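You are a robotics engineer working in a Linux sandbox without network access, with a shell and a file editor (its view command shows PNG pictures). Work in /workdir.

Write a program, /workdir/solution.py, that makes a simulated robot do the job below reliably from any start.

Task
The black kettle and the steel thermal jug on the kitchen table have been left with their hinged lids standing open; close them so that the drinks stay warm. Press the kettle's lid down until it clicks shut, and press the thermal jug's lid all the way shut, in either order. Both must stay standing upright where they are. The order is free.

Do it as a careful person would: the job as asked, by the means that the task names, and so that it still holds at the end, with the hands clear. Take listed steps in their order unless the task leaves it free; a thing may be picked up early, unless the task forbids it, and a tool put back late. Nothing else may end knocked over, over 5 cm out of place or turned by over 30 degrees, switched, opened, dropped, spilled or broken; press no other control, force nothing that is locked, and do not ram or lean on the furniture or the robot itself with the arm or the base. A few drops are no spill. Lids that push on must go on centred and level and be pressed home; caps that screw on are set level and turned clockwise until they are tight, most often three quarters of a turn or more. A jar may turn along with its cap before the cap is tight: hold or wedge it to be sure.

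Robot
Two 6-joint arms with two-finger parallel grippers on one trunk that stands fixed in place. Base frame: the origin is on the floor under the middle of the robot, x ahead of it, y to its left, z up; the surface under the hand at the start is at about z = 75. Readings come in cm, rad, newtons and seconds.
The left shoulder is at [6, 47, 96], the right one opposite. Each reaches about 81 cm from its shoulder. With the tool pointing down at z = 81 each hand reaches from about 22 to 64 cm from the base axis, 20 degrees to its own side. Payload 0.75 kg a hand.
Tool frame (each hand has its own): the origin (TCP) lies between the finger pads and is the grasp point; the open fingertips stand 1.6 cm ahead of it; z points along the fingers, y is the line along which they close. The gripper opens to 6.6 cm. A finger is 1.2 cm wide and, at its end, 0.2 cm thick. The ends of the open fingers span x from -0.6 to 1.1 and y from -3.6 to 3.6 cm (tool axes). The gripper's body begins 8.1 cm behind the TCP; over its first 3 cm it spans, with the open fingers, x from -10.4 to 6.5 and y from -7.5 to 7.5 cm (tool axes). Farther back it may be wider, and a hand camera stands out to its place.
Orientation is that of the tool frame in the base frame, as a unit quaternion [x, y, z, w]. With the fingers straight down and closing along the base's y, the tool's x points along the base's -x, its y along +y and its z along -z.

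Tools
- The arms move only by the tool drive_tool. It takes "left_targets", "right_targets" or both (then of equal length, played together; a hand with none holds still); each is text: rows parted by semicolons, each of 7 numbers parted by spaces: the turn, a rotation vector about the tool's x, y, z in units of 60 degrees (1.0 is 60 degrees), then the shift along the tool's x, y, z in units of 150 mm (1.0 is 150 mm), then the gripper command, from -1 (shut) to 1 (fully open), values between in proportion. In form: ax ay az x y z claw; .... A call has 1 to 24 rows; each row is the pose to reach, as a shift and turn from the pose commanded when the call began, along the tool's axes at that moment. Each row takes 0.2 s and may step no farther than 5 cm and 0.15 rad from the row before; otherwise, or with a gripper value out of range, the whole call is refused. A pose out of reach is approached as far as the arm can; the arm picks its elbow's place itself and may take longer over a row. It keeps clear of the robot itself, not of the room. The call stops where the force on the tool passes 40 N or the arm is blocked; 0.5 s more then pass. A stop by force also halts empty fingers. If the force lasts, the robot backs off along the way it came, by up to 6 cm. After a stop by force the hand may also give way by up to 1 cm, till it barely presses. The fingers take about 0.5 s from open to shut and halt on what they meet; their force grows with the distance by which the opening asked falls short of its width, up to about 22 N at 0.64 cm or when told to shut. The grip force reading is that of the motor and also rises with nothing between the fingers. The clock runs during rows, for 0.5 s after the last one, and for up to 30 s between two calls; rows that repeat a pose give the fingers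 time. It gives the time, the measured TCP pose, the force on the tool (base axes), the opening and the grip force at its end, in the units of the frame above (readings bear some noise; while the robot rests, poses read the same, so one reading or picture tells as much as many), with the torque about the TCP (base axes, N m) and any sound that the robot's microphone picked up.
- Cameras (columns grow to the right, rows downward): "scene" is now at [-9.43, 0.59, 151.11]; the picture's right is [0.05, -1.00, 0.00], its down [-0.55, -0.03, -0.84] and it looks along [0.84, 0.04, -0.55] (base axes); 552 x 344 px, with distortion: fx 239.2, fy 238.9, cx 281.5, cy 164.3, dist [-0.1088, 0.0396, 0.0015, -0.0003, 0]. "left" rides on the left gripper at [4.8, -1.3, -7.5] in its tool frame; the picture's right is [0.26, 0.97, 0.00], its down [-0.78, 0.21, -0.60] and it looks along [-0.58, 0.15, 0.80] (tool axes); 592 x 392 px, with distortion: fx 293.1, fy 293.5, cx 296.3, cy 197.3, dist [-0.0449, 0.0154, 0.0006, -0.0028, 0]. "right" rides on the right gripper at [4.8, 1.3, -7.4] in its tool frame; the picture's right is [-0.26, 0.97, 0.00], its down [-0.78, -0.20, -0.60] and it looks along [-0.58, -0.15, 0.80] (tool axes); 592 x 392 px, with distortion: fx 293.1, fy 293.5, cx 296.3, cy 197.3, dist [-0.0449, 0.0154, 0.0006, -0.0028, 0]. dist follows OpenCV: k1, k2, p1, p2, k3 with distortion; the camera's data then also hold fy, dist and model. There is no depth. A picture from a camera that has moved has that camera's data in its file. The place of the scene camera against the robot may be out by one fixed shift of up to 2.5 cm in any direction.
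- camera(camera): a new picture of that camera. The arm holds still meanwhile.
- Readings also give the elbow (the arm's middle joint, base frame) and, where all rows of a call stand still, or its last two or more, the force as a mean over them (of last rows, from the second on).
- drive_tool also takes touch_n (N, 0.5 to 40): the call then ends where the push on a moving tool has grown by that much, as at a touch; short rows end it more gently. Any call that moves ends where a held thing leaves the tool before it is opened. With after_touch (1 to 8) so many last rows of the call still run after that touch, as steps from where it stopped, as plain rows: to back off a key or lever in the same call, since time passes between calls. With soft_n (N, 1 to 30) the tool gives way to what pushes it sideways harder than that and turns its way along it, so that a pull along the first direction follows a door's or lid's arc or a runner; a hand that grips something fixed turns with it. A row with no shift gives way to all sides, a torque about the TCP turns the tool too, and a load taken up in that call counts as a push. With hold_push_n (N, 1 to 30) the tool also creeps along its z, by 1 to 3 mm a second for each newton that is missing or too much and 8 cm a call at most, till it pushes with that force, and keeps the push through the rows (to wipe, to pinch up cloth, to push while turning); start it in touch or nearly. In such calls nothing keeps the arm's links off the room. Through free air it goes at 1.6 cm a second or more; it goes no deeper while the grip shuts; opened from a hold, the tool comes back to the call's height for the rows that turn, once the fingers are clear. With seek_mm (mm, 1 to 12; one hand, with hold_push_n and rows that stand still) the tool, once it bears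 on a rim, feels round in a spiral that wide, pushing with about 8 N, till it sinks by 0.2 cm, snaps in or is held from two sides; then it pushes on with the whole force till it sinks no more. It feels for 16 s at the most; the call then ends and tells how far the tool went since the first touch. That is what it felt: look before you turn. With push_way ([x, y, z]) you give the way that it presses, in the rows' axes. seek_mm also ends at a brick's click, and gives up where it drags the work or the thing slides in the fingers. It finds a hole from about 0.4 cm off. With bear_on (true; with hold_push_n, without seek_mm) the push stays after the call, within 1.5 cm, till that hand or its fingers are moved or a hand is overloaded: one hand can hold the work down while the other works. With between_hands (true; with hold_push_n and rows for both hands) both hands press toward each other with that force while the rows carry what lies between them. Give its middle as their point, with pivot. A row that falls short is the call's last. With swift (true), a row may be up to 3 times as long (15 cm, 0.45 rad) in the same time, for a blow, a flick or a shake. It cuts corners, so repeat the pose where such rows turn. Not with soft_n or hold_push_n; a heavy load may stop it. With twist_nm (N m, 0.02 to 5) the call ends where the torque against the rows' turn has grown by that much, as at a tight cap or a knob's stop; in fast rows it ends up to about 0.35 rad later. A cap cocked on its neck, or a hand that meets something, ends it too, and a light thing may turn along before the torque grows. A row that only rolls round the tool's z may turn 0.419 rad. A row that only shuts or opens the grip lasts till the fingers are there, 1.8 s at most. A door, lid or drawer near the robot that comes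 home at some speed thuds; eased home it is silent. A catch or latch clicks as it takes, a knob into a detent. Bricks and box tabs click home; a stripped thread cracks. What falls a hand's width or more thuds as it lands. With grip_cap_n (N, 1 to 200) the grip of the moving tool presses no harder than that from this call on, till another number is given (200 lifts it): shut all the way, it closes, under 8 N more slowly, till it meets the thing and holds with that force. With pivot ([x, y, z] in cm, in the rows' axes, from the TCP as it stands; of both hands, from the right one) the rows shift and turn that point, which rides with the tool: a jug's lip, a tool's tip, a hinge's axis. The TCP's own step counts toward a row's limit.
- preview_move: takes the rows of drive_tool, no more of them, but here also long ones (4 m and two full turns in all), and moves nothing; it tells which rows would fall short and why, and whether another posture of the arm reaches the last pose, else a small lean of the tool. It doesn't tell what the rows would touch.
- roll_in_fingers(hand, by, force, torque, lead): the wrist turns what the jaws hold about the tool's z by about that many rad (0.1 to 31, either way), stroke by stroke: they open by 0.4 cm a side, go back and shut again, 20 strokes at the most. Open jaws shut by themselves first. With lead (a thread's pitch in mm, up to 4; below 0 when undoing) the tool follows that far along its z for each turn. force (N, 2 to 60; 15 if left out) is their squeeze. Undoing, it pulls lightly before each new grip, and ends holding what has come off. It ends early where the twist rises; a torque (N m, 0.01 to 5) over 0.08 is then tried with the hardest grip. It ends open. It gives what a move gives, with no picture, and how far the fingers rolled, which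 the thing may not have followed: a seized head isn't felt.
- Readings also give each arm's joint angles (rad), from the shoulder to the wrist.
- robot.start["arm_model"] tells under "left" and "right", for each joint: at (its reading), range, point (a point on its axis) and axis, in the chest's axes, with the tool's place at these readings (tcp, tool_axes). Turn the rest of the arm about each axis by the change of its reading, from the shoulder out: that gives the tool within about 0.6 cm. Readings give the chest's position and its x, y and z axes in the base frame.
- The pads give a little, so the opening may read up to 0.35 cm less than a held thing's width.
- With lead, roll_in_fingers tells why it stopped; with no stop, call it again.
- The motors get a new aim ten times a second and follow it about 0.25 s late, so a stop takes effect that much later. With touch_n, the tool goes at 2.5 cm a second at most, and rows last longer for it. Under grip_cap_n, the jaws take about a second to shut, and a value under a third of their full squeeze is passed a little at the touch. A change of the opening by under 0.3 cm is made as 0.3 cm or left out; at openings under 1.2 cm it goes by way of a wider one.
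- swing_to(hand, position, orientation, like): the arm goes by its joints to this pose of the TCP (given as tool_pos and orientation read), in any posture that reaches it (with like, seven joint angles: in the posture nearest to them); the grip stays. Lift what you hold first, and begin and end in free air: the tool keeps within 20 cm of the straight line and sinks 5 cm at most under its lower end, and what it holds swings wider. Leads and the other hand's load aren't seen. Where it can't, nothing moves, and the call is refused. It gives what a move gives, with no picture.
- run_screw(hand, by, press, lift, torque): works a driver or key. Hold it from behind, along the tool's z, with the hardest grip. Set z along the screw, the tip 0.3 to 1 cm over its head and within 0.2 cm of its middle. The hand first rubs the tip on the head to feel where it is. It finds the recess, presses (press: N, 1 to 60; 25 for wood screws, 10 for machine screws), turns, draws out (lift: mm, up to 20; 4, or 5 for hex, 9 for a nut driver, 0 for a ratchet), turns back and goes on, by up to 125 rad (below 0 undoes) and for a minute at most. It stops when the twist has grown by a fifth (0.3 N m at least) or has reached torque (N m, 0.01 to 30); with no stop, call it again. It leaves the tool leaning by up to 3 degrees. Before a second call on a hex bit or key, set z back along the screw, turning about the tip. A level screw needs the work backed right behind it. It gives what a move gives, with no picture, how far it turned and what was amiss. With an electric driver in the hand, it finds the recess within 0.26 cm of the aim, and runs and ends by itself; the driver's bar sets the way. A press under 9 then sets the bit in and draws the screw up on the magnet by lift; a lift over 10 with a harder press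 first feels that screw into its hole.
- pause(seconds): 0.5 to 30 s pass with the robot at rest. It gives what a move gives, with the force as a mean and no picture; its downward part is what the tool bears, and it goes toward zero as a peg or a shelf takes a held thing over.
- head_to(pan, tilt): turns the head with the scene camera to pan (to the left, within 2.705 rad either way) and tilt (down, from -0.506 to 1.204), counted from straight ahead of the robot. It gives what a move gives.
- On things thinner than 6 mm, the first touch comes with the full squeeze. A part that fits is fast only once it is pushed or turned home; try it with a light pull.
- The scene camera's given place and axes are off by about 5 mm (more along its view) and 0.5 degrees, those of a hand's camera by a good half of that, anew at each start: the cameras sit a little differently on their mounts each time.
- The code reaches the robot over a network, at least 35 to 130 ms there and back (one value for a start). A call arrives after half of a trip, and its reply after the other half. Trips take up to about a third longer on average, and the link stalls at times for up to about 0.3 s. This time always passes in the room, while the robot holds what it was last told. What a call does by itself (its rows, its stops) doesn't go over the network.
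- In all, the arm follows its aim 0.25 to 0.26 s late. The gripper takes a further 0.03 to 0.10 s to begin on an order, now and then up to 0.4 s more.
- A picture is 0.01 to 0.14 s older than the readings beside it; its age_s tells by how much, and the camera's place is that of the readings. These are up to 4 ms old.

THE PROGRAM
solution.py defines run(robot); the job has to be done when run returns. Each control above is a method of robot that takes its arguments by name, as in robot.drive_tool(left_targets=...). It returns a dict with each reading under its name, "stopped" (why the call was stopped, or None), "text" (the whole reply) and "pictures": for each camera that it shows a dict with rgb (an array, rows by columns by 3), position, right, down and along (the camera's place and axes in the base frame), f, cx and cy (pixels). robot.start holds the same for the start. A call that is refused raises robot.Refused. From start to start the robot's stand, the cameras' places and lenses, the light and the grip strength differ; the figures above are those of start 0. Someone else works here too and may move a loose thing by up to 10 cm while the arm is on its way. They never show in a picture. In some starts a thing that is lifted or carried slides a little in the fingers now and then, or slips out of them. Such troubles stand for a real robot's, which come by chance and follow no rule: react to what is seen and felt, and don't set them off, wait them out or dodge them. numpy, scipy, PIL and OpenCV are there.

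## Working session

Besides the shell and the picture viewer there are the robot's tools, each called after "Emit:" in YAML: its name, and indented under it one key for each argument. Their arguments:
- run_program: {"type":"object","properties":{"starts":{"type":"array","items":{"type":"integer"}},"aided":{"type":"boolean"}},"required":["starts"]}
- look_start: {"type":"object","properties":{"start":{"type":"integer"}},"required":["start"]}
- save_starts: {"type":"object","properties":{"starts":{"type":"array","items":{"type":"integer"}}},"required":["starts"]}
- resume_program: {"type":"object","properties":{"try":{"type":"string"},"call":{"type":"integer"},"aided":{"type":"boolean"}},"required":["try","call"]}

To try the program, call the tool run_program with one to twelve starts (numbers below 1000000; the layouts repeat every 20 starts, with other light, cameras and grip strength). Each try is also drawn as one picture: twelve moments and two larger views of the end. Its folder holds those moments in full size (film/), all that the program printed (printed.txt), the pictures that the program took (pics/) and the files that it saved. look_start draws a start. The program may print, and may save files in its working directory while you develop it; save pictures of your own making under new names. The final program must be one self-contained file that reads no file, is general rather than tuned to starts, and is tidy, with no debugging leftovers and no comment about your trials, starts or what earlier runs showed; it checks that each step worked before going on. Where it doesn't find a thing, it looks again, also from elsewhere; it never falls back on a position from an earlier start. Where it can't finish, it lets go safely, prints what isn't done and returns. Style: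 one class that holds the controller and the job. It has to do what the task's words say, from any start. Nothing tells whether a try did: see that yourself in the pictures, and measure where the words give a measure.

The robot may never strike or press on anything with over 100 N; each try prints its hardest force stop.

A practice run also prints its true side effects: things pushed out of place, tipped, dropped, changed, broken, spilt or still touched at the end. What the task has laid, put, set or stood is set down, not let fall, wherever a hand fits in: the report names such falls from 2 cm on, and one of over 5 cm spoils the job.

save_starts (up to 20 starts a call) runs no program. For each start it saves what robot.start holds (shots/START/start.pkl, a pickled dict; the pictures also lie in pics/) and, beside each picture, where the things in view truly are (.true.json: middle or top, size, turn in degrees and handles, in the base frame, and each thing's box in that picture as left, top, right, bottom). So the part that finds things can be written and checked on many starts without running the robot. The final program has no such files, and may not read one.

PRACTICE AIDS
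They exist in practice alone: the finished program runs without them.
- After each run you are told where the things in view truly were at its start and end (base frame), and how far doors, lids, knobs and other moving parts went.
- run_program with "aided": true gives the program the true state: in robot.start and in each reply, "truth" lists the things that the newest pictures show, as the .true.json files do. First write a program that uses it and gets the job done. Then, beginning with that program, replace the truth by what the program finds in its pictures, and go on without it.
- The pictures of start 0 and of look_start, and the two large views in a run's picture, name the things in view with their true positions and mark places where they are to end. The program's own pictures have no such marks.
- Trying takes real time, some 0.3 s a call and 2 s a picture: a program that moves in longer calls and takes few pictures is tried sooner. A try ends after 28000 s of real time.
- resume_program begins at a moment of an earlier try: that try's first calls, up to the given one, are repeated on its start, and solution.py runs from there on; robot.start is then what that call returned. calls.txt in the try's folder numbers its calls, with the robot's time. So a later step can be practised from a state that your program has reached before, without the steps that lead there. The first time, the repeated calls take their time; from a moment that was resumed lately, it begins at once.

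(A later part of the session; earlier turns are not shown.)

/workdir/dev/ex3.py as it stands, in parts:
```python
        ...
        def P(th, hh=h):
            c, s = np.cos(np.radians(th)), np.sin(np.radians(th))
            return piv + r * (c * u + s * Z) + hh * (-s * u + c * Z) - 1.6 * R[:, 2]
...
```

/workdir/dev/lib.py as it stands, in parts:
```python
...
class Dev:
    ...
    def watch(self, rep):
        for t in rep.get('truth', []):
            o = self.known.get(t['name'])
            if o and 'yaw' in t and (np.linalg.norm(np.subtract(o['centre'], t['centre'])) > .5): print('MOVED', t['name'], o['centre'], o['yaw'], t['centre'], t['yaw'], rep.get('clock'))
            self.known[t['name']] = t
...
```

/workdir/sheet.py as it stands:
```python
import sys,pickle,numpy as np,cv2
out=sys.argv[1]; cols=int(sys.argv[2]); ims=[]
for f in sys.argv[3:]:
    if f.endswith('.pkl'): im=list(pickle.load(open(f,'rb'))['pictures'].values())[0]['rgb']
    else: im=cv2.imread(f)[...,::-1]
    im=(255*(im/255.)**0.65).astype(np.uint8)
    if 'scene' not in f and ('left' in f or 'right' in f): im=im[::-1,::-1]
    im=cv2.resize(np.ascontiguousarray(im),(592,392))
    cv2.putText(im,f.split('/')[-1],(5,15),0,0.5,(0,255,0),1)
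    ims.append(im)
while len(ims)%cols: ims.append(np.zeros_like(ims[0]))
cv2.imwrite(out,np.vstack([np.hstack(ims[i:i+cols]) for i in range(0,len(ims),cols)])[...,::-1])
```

```bash
cd /workdir; sed -i "s/if o and 'yaw' in t and/if o and t['name'] in ('kettle', 'thermal jug') and/" dev/lib.py
grep -h "MOVED" runs/005_start*/printed.txt | grep -v biscuit | head -20; for s in 11 0; do echo == $s; grep -v MOVED runs/005_start$s/printed.txt | sed 's/(the readings.*//; s/stop None {}//' | cut -c1-170 | head -30; done
```

```text
MOVED kettle [40.2, -11.1, 85.1] 90.0 [40.6, -10.7, 85.1] 89.0 37.1
MOVED kettle [39.8, -11.5, 85.2] 90.0 [40.3, -11.0, 85.1] 90.0 36.7
== 11
lean 20 [ 0.92187013  0.51592059  0.65750734 -0.01960295  1.61873363  2.48753461]
right t 15.1 cmd [ 39.24  -3.84 112.  ] at [ 39.16  -4.05 112.31] dR [ 0.3 -0.2  0.3] F [-16.4, -21.9, -15.6] 
right t 16.4 cmd [ 39.24  -3.84 105.8 ] at [ 39.5   -3.68 104.09] dR [-1.3  1.2  0.2] F [17.5, 22.6, 7.4] 
     kettle lid 81.9 [[39.5, -11.7, 85.2], 90.0, 0]
right t 18.4 cmd [ 39.24  -8.3  105.16] at [ 39.36  -7.98 103.78] dR [-1.1  1.1  0.2] F [13.8, 17.8, 4.9] 
     kettle lid 77.0 [[39.5, -11.7, 85.2], 90.0, 0]
right t 20.5 cmd [ 39.24 -13.28 103.38] at [ 39.4  -13.06 102.27] dR [-0.9  0.9  0.1] F [13.4, 14.8, 3.9] 
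     kettle lid 2.6 [[39.5, -11.7, 85.2], 90.0, 0]
right t 22.7 cmd [ 39.24 -16.12  99.23] at [ 39.26 -15.94  98.21] dR [-0.7  0.9  0.1] F [12.9, 12.9, 1.9] 
     kettle lid 2.6 [[39.5, -11.7, 85.2], 90.0, 0]
HEARD click
right t 27.3 cmd [ 39.24 -16.47  97.22] at [ 39.32 -16.08  97.76] dR [ 1.  -0.3 -0.2] F [8.2, 9.0, 12.4] 
     kettle lid -0.0 [[39.6, -11.7, 85.1], 90.0, 0]
right t 29.4 cmd [ 39.24 -16.47  97.22] at [ 39.34 -16.07  97.78] dR [ 1.2 -0.4 -0.2] F [5.6, 7.8, 11.2] 
force 6
     kettle lid -0.0 [[39.7, -11.6, 85.1], 90.0, 0]
right t 31.6 cmd [ 39.34 -16.07  97.78] at [ 39.4  -16.03  97.8 ] dR [ 0.4 -0.4  0.1] F [6.9, 6.8, 15.8] 
force 9
     kettle lid -0.0 [[39.8, -11.5, 85.1], 90.0, 0]
right t 32.8 cmd [ 39.4  -16.03  97.8 ] at [ 39.39 -15.99  97.84] dR [ 0.3 -0.2  0.1] F [-5.7, -5.0, -3.8] stop stopped in row 4 (right hand): the force on the tool passe
force 12
     kettle lid -0.0 [[40.0, -11.3, 85.2], 90.0, 0]
right t 35.0 cmd [ 39.39 -15.99  97.84] at [ 39.69 -15.66  97.82] dR [ 1.7 -1.4 -0.5] F [1.6, 1.9, 21.7] 
force 16
     kettle lid -0.0 [[40.2, -11.1, 85.1], 90.0, 0]
right t 37.1 cmd [ 39.69 -15.66  97.82] at [ 39.91 -15.4   97.81] dR [ 1.2 -0.9 -0.3] F [1.5, 1.8, 25.4] 
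force 20
     kettle lid -0.0 [[40.6, -10.7, 85.1], 89.0, 0]
right t 38.7 cmd [ 39.91 -15.4  112.  ] at [ 39.84 -15.5  109.22] dR [-2.4  2.   0.4] F [-12.5, -12.9, -9.7] 
     kettle lid -0.0 [[40.6, -10.7, 85.2], 90.0, 0]
== 0
lean 30 [ 0.97554045  0.52002818  0.70300574 -0.02676535  1.39453309  2.54323858]
right t 15.9 cmd [ 39.12   0.94 112.  ] at [ 39.     0.63 112.21] dR [0.1 0.3 0.2] F [-15.9, -23.9, -15.9] 
right t 17.3 cmd [ 39.12   0.94 105.68] at [ 39.37   1.13 104.12] dR [-1.2  1.2 -0.1] F [17.0, 23.8, 7.3] 
     kettle lid 81.9 [[39.5, -6.7, 85.2], 90.0, 0]
right t 19.4 cmd [ 39.12  -3.52 105.04] at [ 39.21  -3.22 103.75] dR [-1.   1.1 -0. ] F [13.4, 19.8, 6.5] 
     kettle lid 2.6 [[39.5, -6.7, 85.2], 90.0, 0]
right t 21.6 cmd [ 39.12  -8.5  103.26] at [ 39.2   -8.21 102.27] dR [-0.7  1.2 -0. ] F [12.7, 16.1, 4.6] 
     kettle lid 2.6 [[39.5, -6.7, 85.2], 90.0, 0]
right t 24.0 cmd [ 39.12 -11.34  99.11] at [ 39.1  -11.05  98.77] dR [ 0.1  0.9 -0. ] F [12.3, 14.2, 5.7] 
     kettle lid 2.2 [[39.5, -6.7, 85.1], 90.0, 0]
HEARD click
right t 28.6 cmd [ 39.12 -11.69  97.1 ] at [ 39.11 -11.26  98.51] dR [ 1.8 -0.5 -0.3] F [5.8, 8.1, 15.5] 
     kettle lid -0.0 [[39.6, -6.7, 85.1], 90.0, 0]
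right t 30.8 cmd [ 39.12 -11.69  97.1 ] at [ 39.12 -11.27  98.5 ] dR [ 1.8 -0.5 -0.3] F [3.3, 6.7, 14.6] 
force 6
     kettle lid -0.0 [[39.6, -6.7, 85.1], 90.0, 0]
right t 33.0 cmd [ 39.12 -11.27  98.5 ] at [ 39.15 -11.27  98.53] dR [ 0.2 -0.2 -0.1] F [4.0, 5.8, 12.4] 
force 9
     kettle lid -0.0 [[39.7, -6.6, 85.2], 90.0, 0]
right t 35.2 cmd [ 39.15 -11.27  98.53] at [ 39.23 -11.17  98.53] dR [ 0.6 -0.4 -0.2] F [2.1, 4.4, 17.0] 
force 12
     kettle lid -0.0 [[39.8, -6.4, 85.1], 91.0, 0]
right t 37.4 cmd [ 39.23 -11.17  98.53] at [ 39.32 -11.11  98.49] dR [ 0.5 -0.3 -0.1] F [3.5, 6.3, 23.4] 
force 16
     kettle lid -0.0 [[39.9, -6.4, 85.1], 91.0, 0]
right t 38.7 cmd [ 39.32 -11.11  98.49] at [ 39.39 -11.04  98.59] dR [ 0.4 -0.4 -0.2] F [2.1, 2.8, 2.3] stop stopped in row 4 (right hand): the force on the tool passed i
force 20
     kettle lid -0.0 [[40.0, -6.2, 85.2], 91.0, 0]
right t 40.3 cmd [ 39.39 -11.04 112.  ] at [ 39.42 -11.12 111.3 ] dR [-0.1  0.4  0.3] F [-7.2, -8.1, -9.5] 
     kettle lid -0.0 [[40.0, -6.2, 85.2], 91.0, 0]
```

```bash
cd /workdir; cat > summ.py <<'E'
import glob,re
for f in sorted(glob.glob('runs/005_start*/printed.txt')):
    L=[l.strip() for l in open(f) if not l.startswith('MOVED')]
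    o=[]
    for l in L:
        if l.startswith('lean'): o.append('|L'+l.split()[1])
        elif l.startswith('HEARD'): o.append(l.split(None,1)[1])
        elif l.startswith('force'): o.append('f'+l.split()[1])
        elif ' at [' in l: z=re.search(r' at \[(.*?)\]',l).group(1).split()[2]
        elif 'lid' in l: o.append('%s@%.1f'%(l.split()[2],float(z)))
    s=' '.join(o); a=s.split('|')
    print(f[14:16],' '.join(a[1].split()[:9]),'|',' '.join(a[2].split()[:12]))
E
python3 summ.py; R=runs/005_start11; python3 sheet.py pics/s.png 3 $R/*right_view0* $R/*right_view1* $R/*right_shutview0* $R/*left_view0* $R/*left_view1* $R/*left_shutview0*
```

```text
0/ L30 81.9@104.1 2.6@103.8 2.6@102.3 2.2@98.8 click -0.0@98.5 f6 -0.0@98.5 | L5 75.0@102.6 75.0@102.5 50.3@100.7 17.2@97.2 1.8@95.1 thud f3 -0.0@94.9 f6 -0.0@94.9 -0.0@111.2
1/ L10 81.9@104.5 78.3@104.0 2.6@102.6 2.6@98.6 click -0.0@97.9 f6 -0.0@97.9 | L10 75.0@101.8 75.0@102.3 47.1@100.5 10.6@96.8 thud -0.0@95.3 f3 -0.0@95.4 f6 -0.0@95.4 -0.0@104.6
10 L20 81.9@104.5 74.9@104.0 2.7@102.5 2.5@98.6 click -0.0@98.2 f6 -0.0@98.2 | L5 75.0@102.3 75.0@102.5 48.4@100.6 13.6@96.9 -0.0@95.1 f3 -0.0@95.1 f6 -0.0@95.1 -0.0@108.1
11 L20 81.9@104.1 77.0@103.8 2.6@102.3 2.6@98.2 click -0.0@97.8 f6 -0.0@97.8 | L5 75.0@102.5 75.0@102.6 50.4@100.6 15.8@97.2 1.1@95.2 f3 -0.0@95.1 f6 -0.0@95.1 -0.0@108.3
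12 L20 81.9@104.5 2.7@104.1 2.7@102.6 2.7@98.5 1.4@98.2 f6 1.3@98.2 f9 | L5 75.0@102.3 74.9@102.6 45.1@100.9 14.7@97.3 -0.0@95.3 f3 -0.0@95.2 f6 -0.0@95.0 -0.0@107.9
3/ L30 81.9@104.1 2.6@103.8 2.6@102.3 2.0@99.3 click -0.0@99.0 f6 -0.0@99.0 | L5 75.0@102.4 74.2@102.3 44.4@100.6 10.4@96.9 -0.0@95.3 f3 -0.0@95.3 f6 -0.0@95.3 -0.0@111.2
4/ L10 81.9@104.5 80.4@104.0 2.7@102.4 2.7@98.6 click 0.3@98.2 f6 0.2@98.2 | L10 75.0@102.3 75.0@102.9 51.2@101.2 17.3@97.4 2.6@95.5 thud f3 -0.0@95.2 f6 -0.0@95.2 -0.0@104.5
5/ L20 81.9@104.2 29.3@103.9 2.7@102.3 2.5@98.4 click -0.0@98.1 f6 -0.0@98.1 | L5 75.0@102.6 70.4@102.7 42.3@100.8 14.1@97.2 2.5@95.4 thud f3 -0.0@94.9 f6 -0.0@94.9 -0.0@107.0
6/ L30 81.9@103.1 2.7@105.1 2.7@103.4 2.7@99.4 2.0@99.1 f6 2.0@99.0 f9 | L5 75.0@102.7 75.0@102.8 50.4@101.3 18.0@97.4 4.7@95.5 thud f3 -0.0@94.8 f6 -0.0@94.8 -0.0@111.2
7/ L10 81.9@104.5 76.8@104.0 2.7@102.3 2.5@98.5 click -0.0@98.2 f6 -0.0@98.2 | L10 75.0@102.6 75.0@102.8 47.7@101.0 15.4@97.5 1.3@95.6 thud f3 -0.0@95.4 f6 -0.0@95.4 -0.0@104.2
8/ L20 81.9@104.2 2.8@103.8 2.7@102.3 2.4@98.7 click -0.0@98.4 f6 -0.0@98.4 | L5 75.0@102.1 68.6@102.3 39.3@100.6 10.4@96.9 -0.0@95.2 f3 -0.0@95.2 f6 -0.0@95.2 -0.0@107.1
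9/ L10 81.9@104.5 79.1@104.1 2.7@102.5 2.7@98.5 1.9@98.3 f6 1.9@98.3 f9 | L10 75.0@102.5 75.0@102.9 49.0@101.1 15.0@97.5 thud -0.0@95.5 f3 -0.0@95.6 f6 -0.0@95.5 -0.0@105.0
```

View /workdir/pics/s.png

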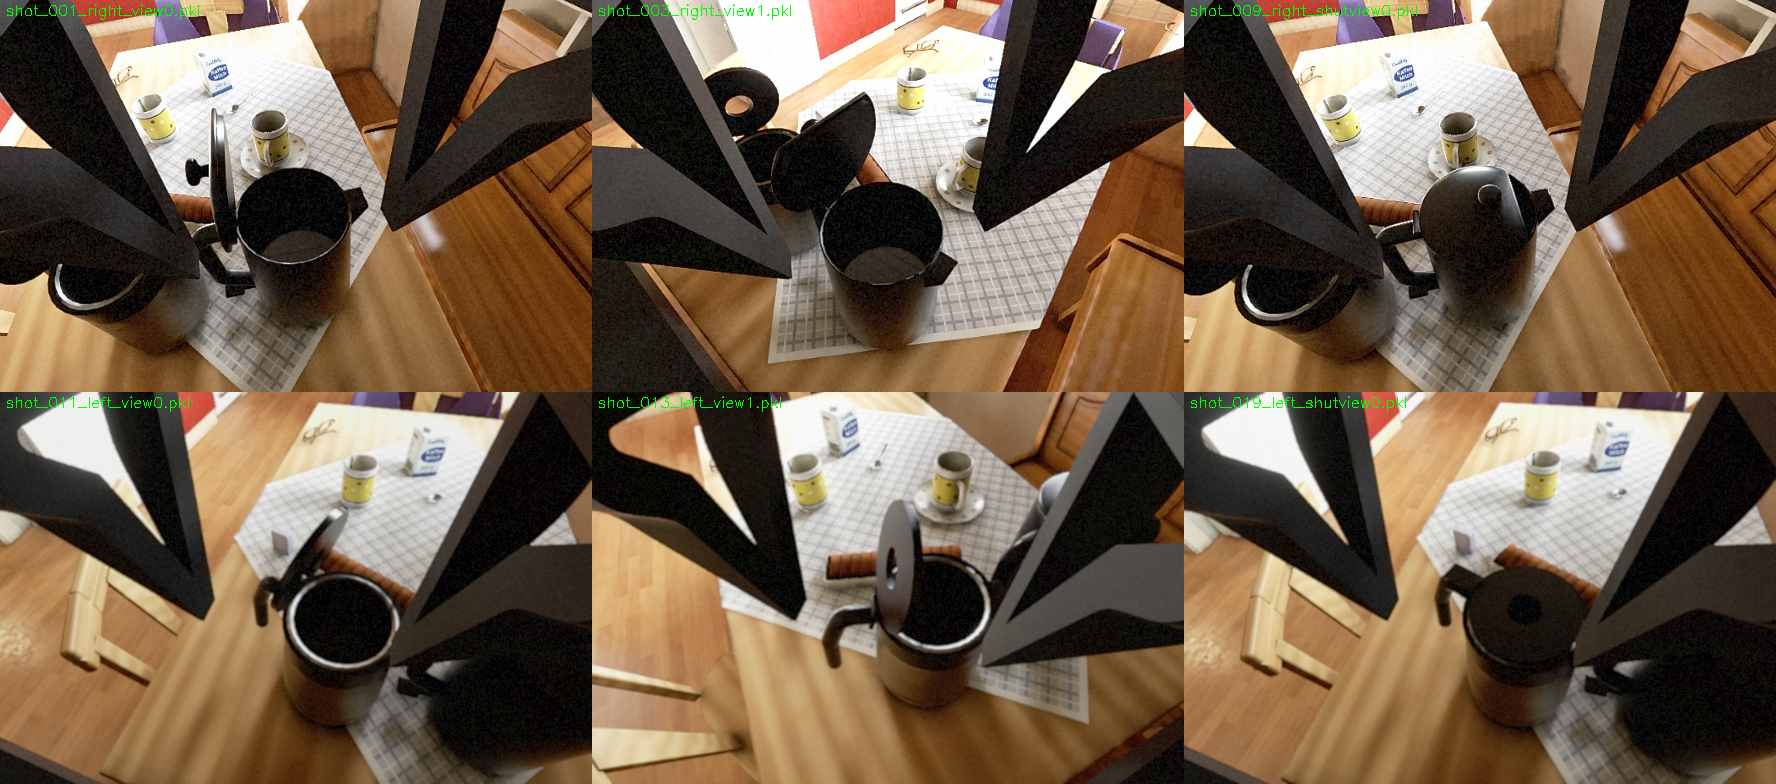

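```bash
cd /workdir; cat > dev/vis0.py <<'E'
import numpy as np, cv2, pickle, glob
from scipy.spatial.transform import Rotation as Rot
from scipy.ndimage import map_coordinates
def ring(r, z, x=0., n=48):
    a = np.linspace(0, 2*np.pi, n, endpoint=False)
    return np.column_stack([x + r*np.cos(a), r*np.sin(a), np.full(n, z)])
k_ = np.arange(60)+.5
BALL = np.column_stack([np.sqrt(1-(1-k_/30)**2)*np.cos(2.39996*k_), np.sqrt(1-(1-k_/30)**2)*np.sin(2.39996*k_), 1-k_/30])
def tubes(path, r):
    return [np.vstack([BALL*r+[a[0],0,a[1]], BALL*r+[b[0],0,b[1]]]) for a,b in zip(path,path[1:])]
def slab(pts): return np.array([[x,s*w,z] for x,w,z in pts for s in (-1,1)],float)
def swing(parts, hinge, deg):
    R = Rot.from_euler('y', -deg, degrees=True).as_matrix()
    return [p@R.T+[hinge[0],0,hinge[1]] for p in parts]
K0 = dict(r0=7.2,z0=0.2,r1=7.4,z1=1.5,r2=6.3,h=20.1,sx=8.3,sw=1.3,sz=20.,sbx=6.4,sbz=16.,sbw=1.,
  h1x=-6.,h1z=17.8,h2x=-10.3,h2z=17.5,h3x=-11.7,h3z=15.8,h4x=-11.7,h4z=7.,h5x=-10.6,h5z=5.3,h6x=-7.,h6z=4.8,hr=1.,
  w0=-9.5,w1=-12.5,ww=1.2,hx=-6.6,lc=6.6,lr=6.3,cut=10.3,l0=-.2,l1=.4,dr=3.5,dz=1.1,kx=8.1,kr=1.2,k0=2.,k1=2.8)
def kettle(p, deg):
    g=type('P',(),p)
    body=[np.vstack([ring(g.r0,g.z0),ring(g.r1,g.z1),ring(g.r2,g.h)])]
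    fit=[slab([(5.5,g.sw,g.sz),(g.sx,g.sw,g.sz),(g.sbx,g.sbw,g.sbz)])]+tubes([(p['h%dx'%i],p['h%dz'%i]) for i in range(1,7)],g.hr)+[slab([(x,g.ww,z) for x in (g.w0,g.w1) for z in (2.,2.7)])]
    d=np.vstack([ring(g.lr,g.l0,g.lc),ring(g.lr,g.l1,g.lc),ring(g.dr,g.dz,g.lc)]); d[:,0]=np.minimum(d[:,0],g.cut)
    lid=[d,np.vstack([ring(g.kr,g.k0,g.kx,16),ring(g.kr,g.k1,g.kx,16)]),np.vstack([ring(.5,1,g.kx,8),ring(.5,g.k0,g.kx,8)])]
    return body,fit,swing(lid,(g.hx,20.3),deg),[]
J0 = dict(r0=6.6,z0=.2,r1=7.2,z1=3.,r2=6.8,z2=9.,r3=5.9,z3=14.3,c0=6.,cz=14.3,c1=5.9,h=17.8,
  h1x=-5.8,h1z=16.3,h2x=-10.3,h2z=16.,h3x=-12.3,h3z=13.5,h4x=-13.2,h4z=6.5,hr=.9,hx=-5.76,lc=5.76,lr=5.4,l0=-.2,l1=.4,ro=5.3,ri=4.5,rz=17.8,sx=7.2,sw=1.2,sz=17.,sbz=15.)
def jug(p, deg):
    g=type('P',(),p)
    body=[np.vstack([ring(g.r0,g.z0),ring(g.r1,g.z1),ring(g.r2,g.z2),ring(g.r3,14.3)]),np.vstack([ring(g.c0,g.cz),ring(g.c1,g.h)])]
    fit=tubes([(p['h%dx'%i],p['h%dz'%i]) for i in range(1,5)],g.hr)+[slab([(5.5,g.sw,g.sz),(g.sx,g.sw,g.sz),(5.8,g.sw,g.sbz)])]
    lid=[np.vstack([ring(g.lr,g.l0,g.lc),ring(g.lr,g.l1,g.lc)])]
    return body,fit,swing(lid,(g.hx,18.1),deg),[(ring(g.ro,g.rz),-1,0),(ring(g.ri,g.rz),1,0),(ring(g.c0,g.cz),1,1)]
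def project(pic, P):
    c=(P-pic['position'])@np.array([pic['right'],pic['down'],pic['along']]).T
    x,y=c[...,0]/c[...,2],c[...,1]/c[...,2]
    k1,k2,p1,p2,k3=pic['dist']; r2=x*x+y*y; s=1+r2*(k1+r2*(k2+r2*k3))
    return np.stack([pic['f']*(x*s+2*p1*x*y+p2*(r2+2*x*x))+pic['cx'],pic['fy']*(y*s+p1*(r2+2*y*y)+2*p2*x*y)+pic['cy']],-1)
def place(P, v, tcp):
    # v = x y z yaw wx wy wz ; camera truly turned by w about tcp
    W=P@Rot.from_euler('z',v[3]).as_matrix().T+v[:3]
    return (W-tcp)@Rot.from_rotvec(v[4:7]).as_matrix()+tcp
def allpts(m): return np.vstack(m[0]+m[1]+m[2]+[r[0] for r in m[3]])
def inside(poly, q):
    e=np.roll(poly,-1,0)-poly
    return ((e[None,:,0]*(q[:,None,1]-poly[None,:,1])-e[None,:,1]*(q[:,None,0]-poly[None,:,0]))>0).all(1)
def outline(pic, m, v, tcp, gap=3.):
    parts=m[0]+m[1]+m[2]; W=place(allpts(m),v,tcp); uv=project(pic,W)
    off=np.cumsum([0]+[len(p) for p in parts]+[len(r[0]) for r in m[3]])
    hulls=[off[i]+cv2.convexHull(uv[off[i]:off[i+1]].astype(np.float32),returnPoints=False)[:,0] for i in range(len(parts))]
    out=[]
    def samp(idx):
        nx=np.roll(idx,-1); e=uv[nx]-uv[idx]; L=np.linalg.norm(e,axis=1)+1e-9; c=np.r_[0,np.cumsum(L)]
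        s=np.arange(gap/2,c[-1],gap); k=np.searchsorted(c,s)-1; t=(s-c[k])/L[k]
        return idx[k],nx[k],t,np.column_stack([e[k,1],-e[k,0]])/L[k,None],uv[idx[k]]+t[:,None]*e[k]
    for i,h in enumerate(hulls):
        a,b,t,n,q=samp(h); ok=np.ones(len(a),bool)
        for j,g in enumerate(hulls):
            if j!=i: ok&=~inside(uv[g],q+1.5*n)
        out.append((a[ok],b[ok],t[ok],n[ok],np.full(ok.sum(),i)))
    for i,(r,sg,near) in enumerate(m[3]):
        j=len(parts)+i
        h=off[j]+cv2.convexHull(uv[off[j]:off[j+1]].astype(np.float32),returnPoints=False)[:,0]
        a,b,t,n,q=samp(h); ok=np.ones(len(a),bool)
        for g in hulls[len(m[0]):]: ok&=~inside(uv[g],q)
        if near:
            c=W[off[j]:off[j+1]].mean(0); d=W[a]-c; w=pic['position']-W[a]
            ok&=(d*w).sum(1)>.2*np.linalg.norm(d,axis=1)*np.linalg.norm(w,axis=1)
        out.append((a[ok],b[ok],t[ok],sg*n[ok],np.full(ok.sum(),j)))
    return [np.concatenate(x) for x in zip(*out)]
def finger_mask(cam):
    m=np.zeros((392,592),np.uint8)
    if cam=='scene': return None
    # in the upright (rotated) right picture
    for poly in ([(0,0),(62,0),(185,195),(215,290),(0,262)],[(415,0),(592,0),(592,140),(392,246),(372,205)]):
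        cv2.fillPoly(m,[np.array(poly,np.int32)],1)
    m=m[::-1,::-1] if cam=='right' else m[::-1]
    return cv2.dilate(np.ascontiguousarray(m),np.ones((11,11),np.uint8))>0
def tone(pic,s):
    g=pic['rgb'].astype(np.float32).mean(2)
    return np.sqrt(cv2.GaussianBlur(g,(0,0),s)+8)
def search(T,mask,q,n,R):
    s=np.arange(-R-1,R+1.01,.5); P=q[:,None]+s[None,:,None]*n[:,None]
    I=map_coordinates(T,[P[...,1],P[...,0]],order=1,mode='nearest')
    g=(I[:,4:]-I[:,:-4])/2; s=s[2:-2]
    sc=g*np.exp(-.5*(s/R)**2); k=sc.argmax(1); k=np.clip(k,1,len(s)-2); i=np.arange(len(k))
    a,b,c=g[i,k-1],g[i,k],g[i,k+1]; d=s[k]+np.clip(.25*(a-c)/np.minimum(a-2*b+c,-1e-6),-.5,.5)
    w=np.clip((b-.08)/.4,0,1)*(b>=a)*(b>=c)
    h,wd=T.shape; ok=(q[:,0]>3)&(q[:,0]<wd-4)&(q[:,1]>3)&(q[:,1]<h-4)
    if mask is not None: ok&=~mask[np.clip(q[:,1],0,h-1).astype(int),np.clip(q[:,0],0,wd-1).astype(int)]
    return d,w*ok
def pts(m,o):
    A=allpts(m); return A[o[0]]+o[2][:,None]*(A[o[1]]-A[o[0]])
def coarse(pic,m,v,tcp,mask,span,step):
    o=outline(pic,m,v,tcp,5.); P=pts(m,o); T=tone(pic,2.); gy,gx=np.gradient(T); best=(-1e9,v)
    if mask is not None: gx[mask]=0; gy[mask]=0
    g=np.arange(-span,span+.01,step); D=np.array(np.meshgrid(g,g,[-1.5,0,1.5])).reshape(3,-1).T
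    uv=project(pic,place(P,v,tcp)[None]+D[:,None]); x=np.clip(uv[...,0].round().astype(int),0,T.shape[1]-1); y=np.clip(uv[...,1].round().astype(int),0,T.shape[0]-1)
    sc=np.tanh((gx[y,x]*o[3][:,0]+gy[y,x]*o[3][:,1])/.3).mean(1)
    v=v.copy(); v[:3]+=D[sc.argmax()]; return v
def draw(pic,m,v,tcp,k=3,size=None):
    o=outline(pic,m,v,tcp); q=project(pic,place(pts(m,o),v,tcp)); c=(q.min(0)+q.max(0))/2; r=(q.max(0)-q.min(0)).max()/2*1.12; k=size/2/r
    M=np.array([[k,0,size/2-k*c[0]],[0,k,size/2-k*c[1]]]); im=cv2.warpAffine((255*(pic['rgb']/255.)**.55).astype(np.uint8),M,(size,size),flags=cv2.INTER_CUBIC)
    for p in q@M[:,:2].T+M[:,2]: cv2.circle(im,(int(round(p[0])),int(round(p[1]))),1,(0,255,0),-1)
    return im
def load(f):
    r=pickle.load(open(f,'rb')); cam,pic=list(r['pictures'].items())[0]
    tcp=np.array(r['state'][cam+'_tool_pos']) if cam!='scene' else pic['position']
    return r,cam,pic,tcp
def true_pose(known,name,hx):
    t=known['kettle lid' if name=='kettle' else 'jug lid']; ax=np.array(t['axis']); u=np.cross([0,0,1],ax/np.linalg.norm(ax)); p=np.array(t['pivot'])-hx*u
    return np.array([p[0],p[1],75,np.arctan2(u[1],u[0]),0,0,0]),t['now']
E
cat > dev/shape.py <<'E'
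import sys,json; exec(open('dev/vis0.py').read())
name=sys.argv[1]; fn,p=(kettle,dict(K0)) if name=='kettle' else (jug,dict(J0)); hand='right' if name=='kettle' else 'left'
import os
if os.path.exists(f'dev/{name}.json'): p.update(json.load(open(f'dev/{name}.json')))
p0=dict(p); keys=list(p)
files=sorted(glob.glob(f'runs/005_*/*{hand}_*view*.pkl')+glob.glob('runs/005_*/*scene_first.pkl')+glob.glob('runs/005_*/*scene_end.pkl'))
if name=='jug': files+=sorted(glob.glob('runs/005_*/*left_hi.pkl'))[:0]
V=[]
for f in files:
    r,cam,pic,tcp=load(f); v0,deg=true_pose(r['known'],name,p['hx']); mask=finger_mask(cam)
    v=coarse(pic,fn(p,deg),v0,tcp,mask,4,.4)
    V.append(dict(f=f,cam=cam,pic=pic,tcp=tcp,v=v,v0=v0,deg=deg,mask=mask,T=tone(pic,.9),known=r['known']))
for it,R in enumerate([8,6,5,4,4,3,3,3,2.5,2.5,2,2,2,2]):
    free=it>=2; ns=len(keys); H=np.zeros((ns+7*len(V),)*2); b=np.zeros(len(H)); tot=[]
    for i,w in enumerate(V):
        m=fn(p,w['deg']); o=outline(w['pic'],m,w['v'],w['tcp']); P=pts(m,o); f=lambda P,v: project(w['pic'],place(P,v,w['tcp']))
        q=f(P,w['v']); d,wt=search(w['T'],w['mask'],q,o[3],R*(.7 if w['cam']=='scene' else 1)); wt=wt/(1+(d/(R/2.5))**2); tot.append(np.sqrt((wt*d*d).sum()/wt.sum()))
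        J=np.zeros((len(q),ns+7))
        if free:
            for j,k in enumerate(keys): J[:,j]=((f(pts(fn({**p,k:p[k]+.01},w['deg']),o),w['v'])-q)*o[3]).sum(1)/.01
        for j in range(7): J[:,ns+j]=((f(P,w['v']+1e-4*np.eye(7)[j])-q)*o[3]).sum(1)/1e-4
        idx=np.r_[np.arange(ns),ns+7*i+np.arange(7)]; wt=wt/4
        H[np.ix_(idx,idx)]+=J.T@(wt[:,None]*J); b[idx]+=J.T@(wt*d)
        sg=np.array([1.3,1.3,1.3,.01,.008,.008,.008]) if w['cam']=='scene' else np.array([.5,.5,.5,.01,.05,.05,.05])
        v0=true_pose(w['known'],name,p['hx'])[0]; ii=idx[ns:]; H[ii,ii]+=1/sg**2; b[ii]+=(v0-w['v'])/sg**2
    ii=np.arange(ns); H[ii,ii]+=1/.3**2; b[ii]+=np.array([p0[k]-p[k] for k in keys])/.7**2
    x=np.linalg.solve(H,b)
    for j,k in enumerate(keys): p[k]+=x[j]
    for i,w in enumerate(V): w['v']=w['v']+x[ns+7*i:ns+7*i+7]
print('rms',np.round(np.mean(tot),2)); print(' '.join('%s=%.2f'%kv for kv in p.items())); json.dump(p,open(f'dev/{name}.json','w'))
np.set_printoptions(precision=2,suppress=True,linewidth=150)
for tag in ['_view0','_view1','shutview','first','end']:
    E=np.array([(w['v']-true_pose(w['known'],name,p['hx'])[0])*[1,1,1,57.3,57.3,57.3,57.3] for w in V if tag in w['f']]); print(tag,E.mean(0),E.std(0),np.abs(E).max(0))
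sel=[w for w in V if 'start11/' in w['f']][:4]+[w for w in V if 'start6/' in w['f']][:4]
ims=[draw(w['pic'],fn(p,w['deg']),w['v'],w['tcp'],size=400)[::(1 if w['cam']=='scene' else -1),::(1 if w['cam']=='scene' else -1)] for w in sel]
cv2.imwrite(f'pics/fit_{name}.png',np.vstack([np.hstack(ims[:4]),np.hstack(ims[4:])])[...,::-1])
E
export OMP_NUM_THREADS=1; (python3 dev/shape.py kettle > k.txt 2>&1 & python3 dev/shape.py jug > j.txt 2>&1; wait); cat k.txt j.txt
```

```text
rms 0.31
r0=7.46 z0=0.54 r1=7.44 z1=1.41 r2=6.26 h=20.06 sx=8.14 sw=1.35 sz=19.93 sbx=6.18 sbz=16.10 sbw=1.25 h1x=-6.07 h1z=18.89 h2x=-10.48 h2z=18.43 h3x=-11.38 h3z=15.98 h4x=-11.48 h4z=7.43 h5x=-10.31 h5z=6.19 h6x=-7.04 h6z=4.61 hr=0.88 w0=-9.44 w1=-12.08 ww=1.09 hx=-6.77 lc=6.70 lr=6.10 cut=10.61 l0=-0.65 l1=0.43 dr=3.70 dz=0.45 kx=8.28 kr=1.20 k0=2.00 k1=2.27
_view0 [-0.02  0.04  0.17 -0.02  0.1  -0.97  0.24] [0.3  0.42 0.21 0.1  1.48 1.68 1.7 ] [0.54 0.98 0.49 0.25 3.52 3.36 4.19]
_view1 [-0.13 -0.03  0.02 -0.02  0.13 -0.34 -0.13] [0.27 0.32 0.27 0.08 1.89 1.81 1.73] [0.59 0.67 0.49 0.15 3.86 4.38 3.67]
shutview [-0.07 -0.05  0.21  0.02  0.19 -0.98 -0.21] [0.22 0.26 0.3  0.05 1.81 1.66 1.35] [0.48 0.69 0.62 0.11 4.84 3.17 2.88]
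first [ 0.17  0.26 -0.7  -0.01 -0.01 -0.07 -0.03] [0.81 0.79 0.45 0.03 0.13 0.13 0.09] [1.71 1.53 1.59 0.06 0.32 0.21 0.2 ]
end [ 0.12  0.19 -0.57  0.03 -0.03 -0.05 -0.05] [0.77 0.78 0.41 0.03 0.11 0.12 0.09] [1.64 1.47 1.33 0.08 0.23 0.19 0.21]
rms 0.34
r0=7.16 z0=-0.71 r1=7.00 z1=2.58 r2=6.65 z2=8.98 r3=6.25 z3=14.30 c0=6.28 cz=13.79 c1=6.27 h=17.51 h1x=-5.80 h1z=16.18 h2x=-10.01 h2z=16.20 h3x=-11.90 h3z=12.37 h4x=-12.95 h4z=4.66 hr=0.90 hx=-5.50 lc=5.72 lr=5.58 l0=-0.27 l1=0.27 ro=5.61 ri=5.17 rz=17.68 sx=7.25 sw=1.21 sz=17.17 sbz=15.24
_view0 [ 0.01 -0.35  0.21  0.05  0.64 -1.06  0.98] [0.41 0.57 0.24 0.18 1.93 2.11 1.39] [0.93 1.09 0.63 0.28 3.41 4.04 3.27]
_view1 [-0.06 -0.29  0.04  0.05  0.44 -1.29  0.53] [0.26 0.48 0.29 0.14 1.67 2.23 1.45] [0.46 1.02 0.57 0.23 3.16 5.03 2.96]
shutview [-0.23 -0.28 -0.06  0.04  0.74 -0.29  0.85] [0.3  0.39 0.36 0.09 1.86 1.45 1.47] [0.64 0.79 0.74 0.16 3.71 3.41 3.11]
first [-0.15  0.04 -0.37  0.02 -0.01 -0.07 -0.02] [0.71 0.78 0.32 0.04 0.12 0.11 0.1 ] [1.25 1.54 1.08 0.08 0.28 0.2  0.19]
end [-0.19  0.   -0.39 -0.   -0.02 -0.07 -0.  ] [0.74 0.79 0.31 0.03 0.09 0.11 0.1 ] [1.37 1.66 1.08 0.05 0.17 0.18 0.2 ]
```

View /workdir/pics/fit_kettle.png

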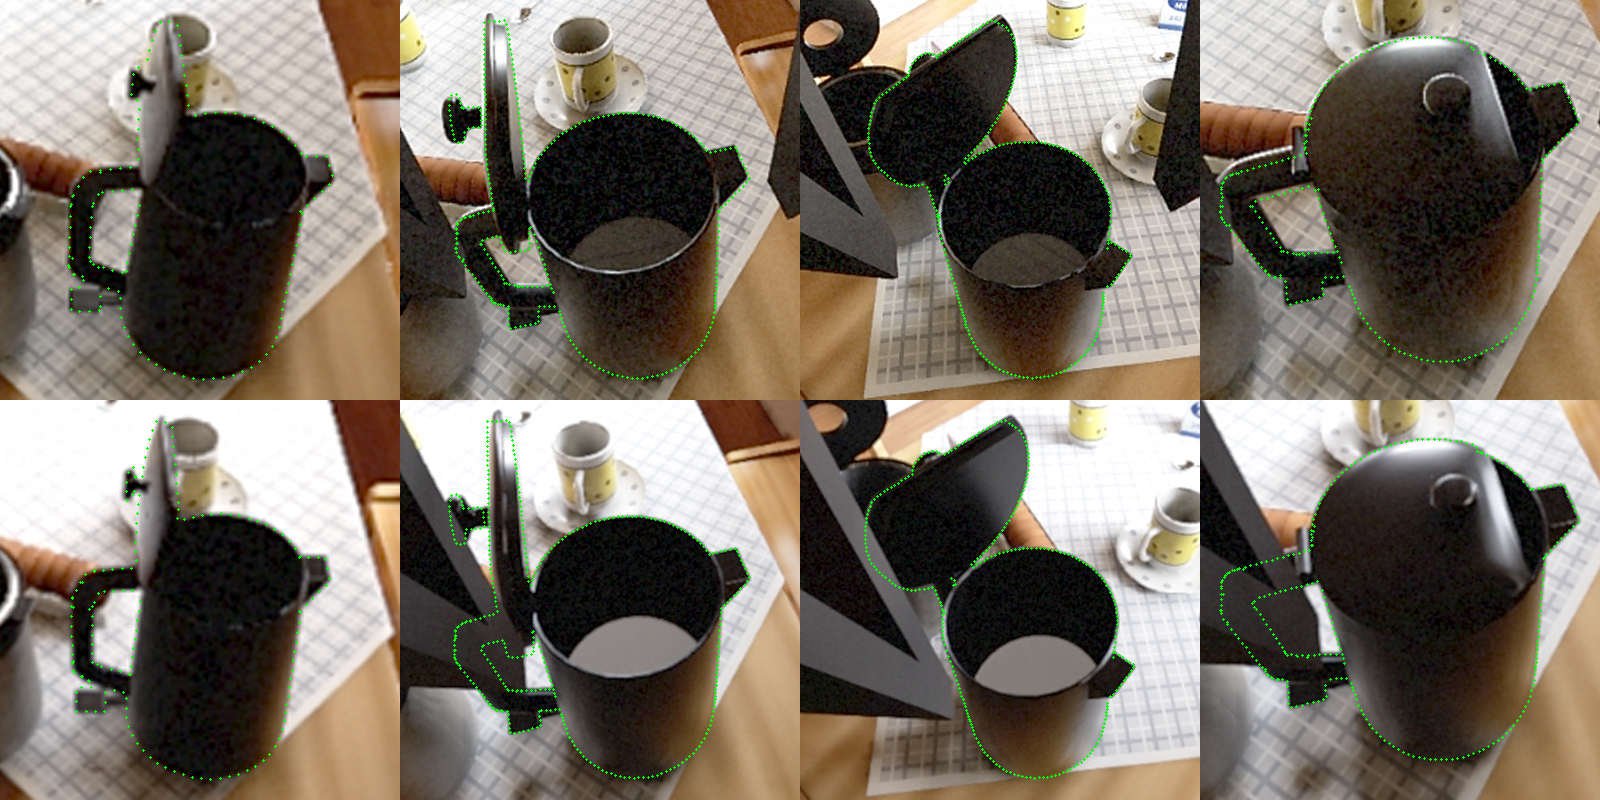

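View /workdir/pics/fit_jug.png

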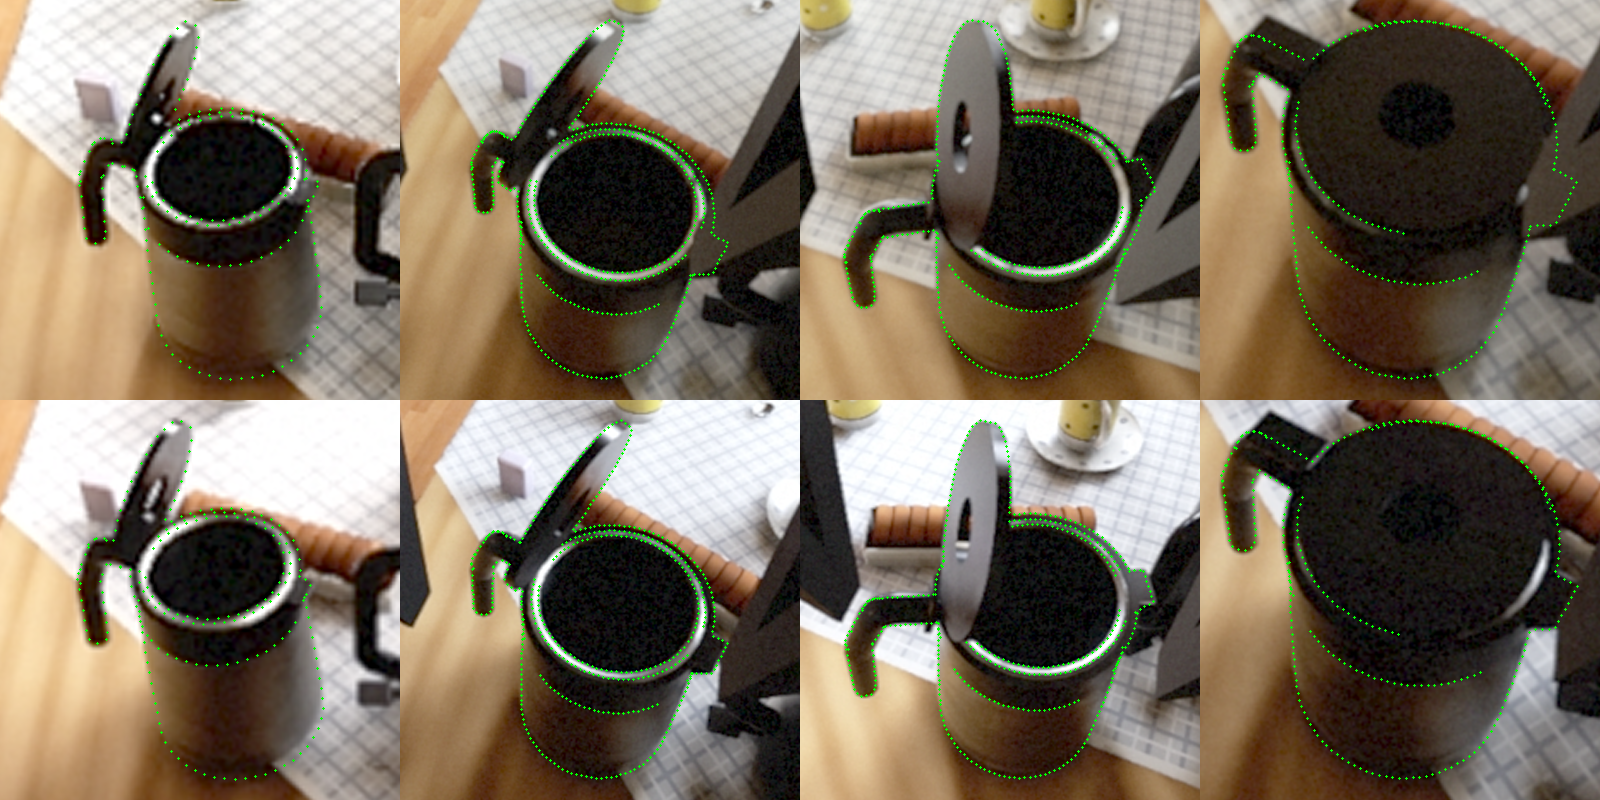

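```bash
cd /workdir; python3 - <<'E'
s=open('dev/vis0.py').read()
s=s.replace("ring(g.r0,g.z0),ring(g.r1,g.z1),ring(g.r2,g.z2),ring(g.r3,14.3)","ring(g.r0,.1),ring(g.r3,14.)")
s=s.replace("lid=[np.vstack([ring(g.lr,g.l0,g.lc),ring(g.lr,g.l1,g.lc)])]","lid=[np.vstack([ring(g.lr,g.l0,g.lc),ring(g.lr,g.l1,g.lc)]),slab([(.3,g.tw,.3),(.3,g.tw,-.2),(g.tx,g.tw,g.tz),(g.tx,g.tw,g.tz-.5)])]")
s=s.replace("sz=17.,sbz=15.)","sz=17.,sbz=15.,tx=-3.,tw=1.2,tz=.8)")
open('dev/vis0.py','w').write(s)
E
export OMP_NUM_THREADS=1; python3 dev/shape.py jug | head -5; for s in 12 6 9; do grep -v MOVED runs/005_start$s/printed.txt | grep -B4 -A3 -m1 "HEARD click" | sed 's/stop None {}//; s/cmd.*at/at/' | cut -c1-120| grep -v "kettle lid" | tr '\n' ';'; echo; done; python3 -c "
import cv2; im=cv2.imread('pics/fit_jug.png'); cv2.imwrite('pics/s.png',im[400:])"
```

```text
rms 0.33
r0=7.28 z0=-0.71 r1=7.00 z1=2.58 r2=6.65 z2=8.98 r3=6.27 z3=14.30 c0=6.30 cz=13.81 c1=6.27 h=17.52 h1x=-5.86 h1z=16.64 h2x=-10.11 h2z=16.01 h3x=-12.08 h3z=11.54 h4x=-12.86 h4z=4.71 hr=0.93 hx=-5.49 lc=5.72 lr=5.56 l0=-0.27 l1=0.29 ro=5.64 ri=5.19 rz=17.67 sx=7.25 sw=1.19 sz=17.17 sbz=15.24 tx=-3.63 tw=0.98 tz=0.77
_view0 [-0.01 -0.41  0.26  0.07  0.46 -1.    1.04] [0.49 0.61 0.26 0.19 1.9  2.2  1.45] [1.03 1.14 0.72 0.3  3.38 4.36 3.46]
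_view1 [ 0.01 -0.37  0.08  0.05  0.23 -1.43  0.57] [0.28 0.5  0.29 0.15 1.73 2.34 1.52] [0.54 1.04 0.58 0.25 3.05 5.41 2.99]
shutview [-0.21 -0.18  0.01  0.01  0.88 -0.66  0.83] [0.3  0.37 0.32 0.12 2.07 1.69 1.36] [0.52 0.61 0.7  0.25 4.21 3.69 2.7 ]
right t 32.4 at [ 39.26 -16.11  98.09] dR [ 0.1 -0.1 -0.1] F [4.2, 4.8, 14.6] ;force 9;HEARD click;right t 34.7 at 40 N (the readings are from after the stop); the commanded pose is now the measured one {};force 12;
right t 32.6 at [ 39.18 -11.25  98.99] dR [ 0.4 -0.3  0. ] F [5.1, 6.2, 15.7] ;force 9;HEARD click;right t 34.8 at [ 39.22 -11.24  98.78] dR [ 0.4 -0.4 -0. ] F [1.8, 4.4, 18.1] ;force 12;
right t 32.7 at [ 39.46 -20.8   98.22] dR [ 0.2 -0.2 -0. ] F [6.3, 5.3, 16.9] ;force 12;HEARD click;right t 34.9 at [ 39.49 -20.78  98.01] dR [ 0.4 -0.4  0.1] F [4.0, 3.8, 23.1] ;force 16;
```

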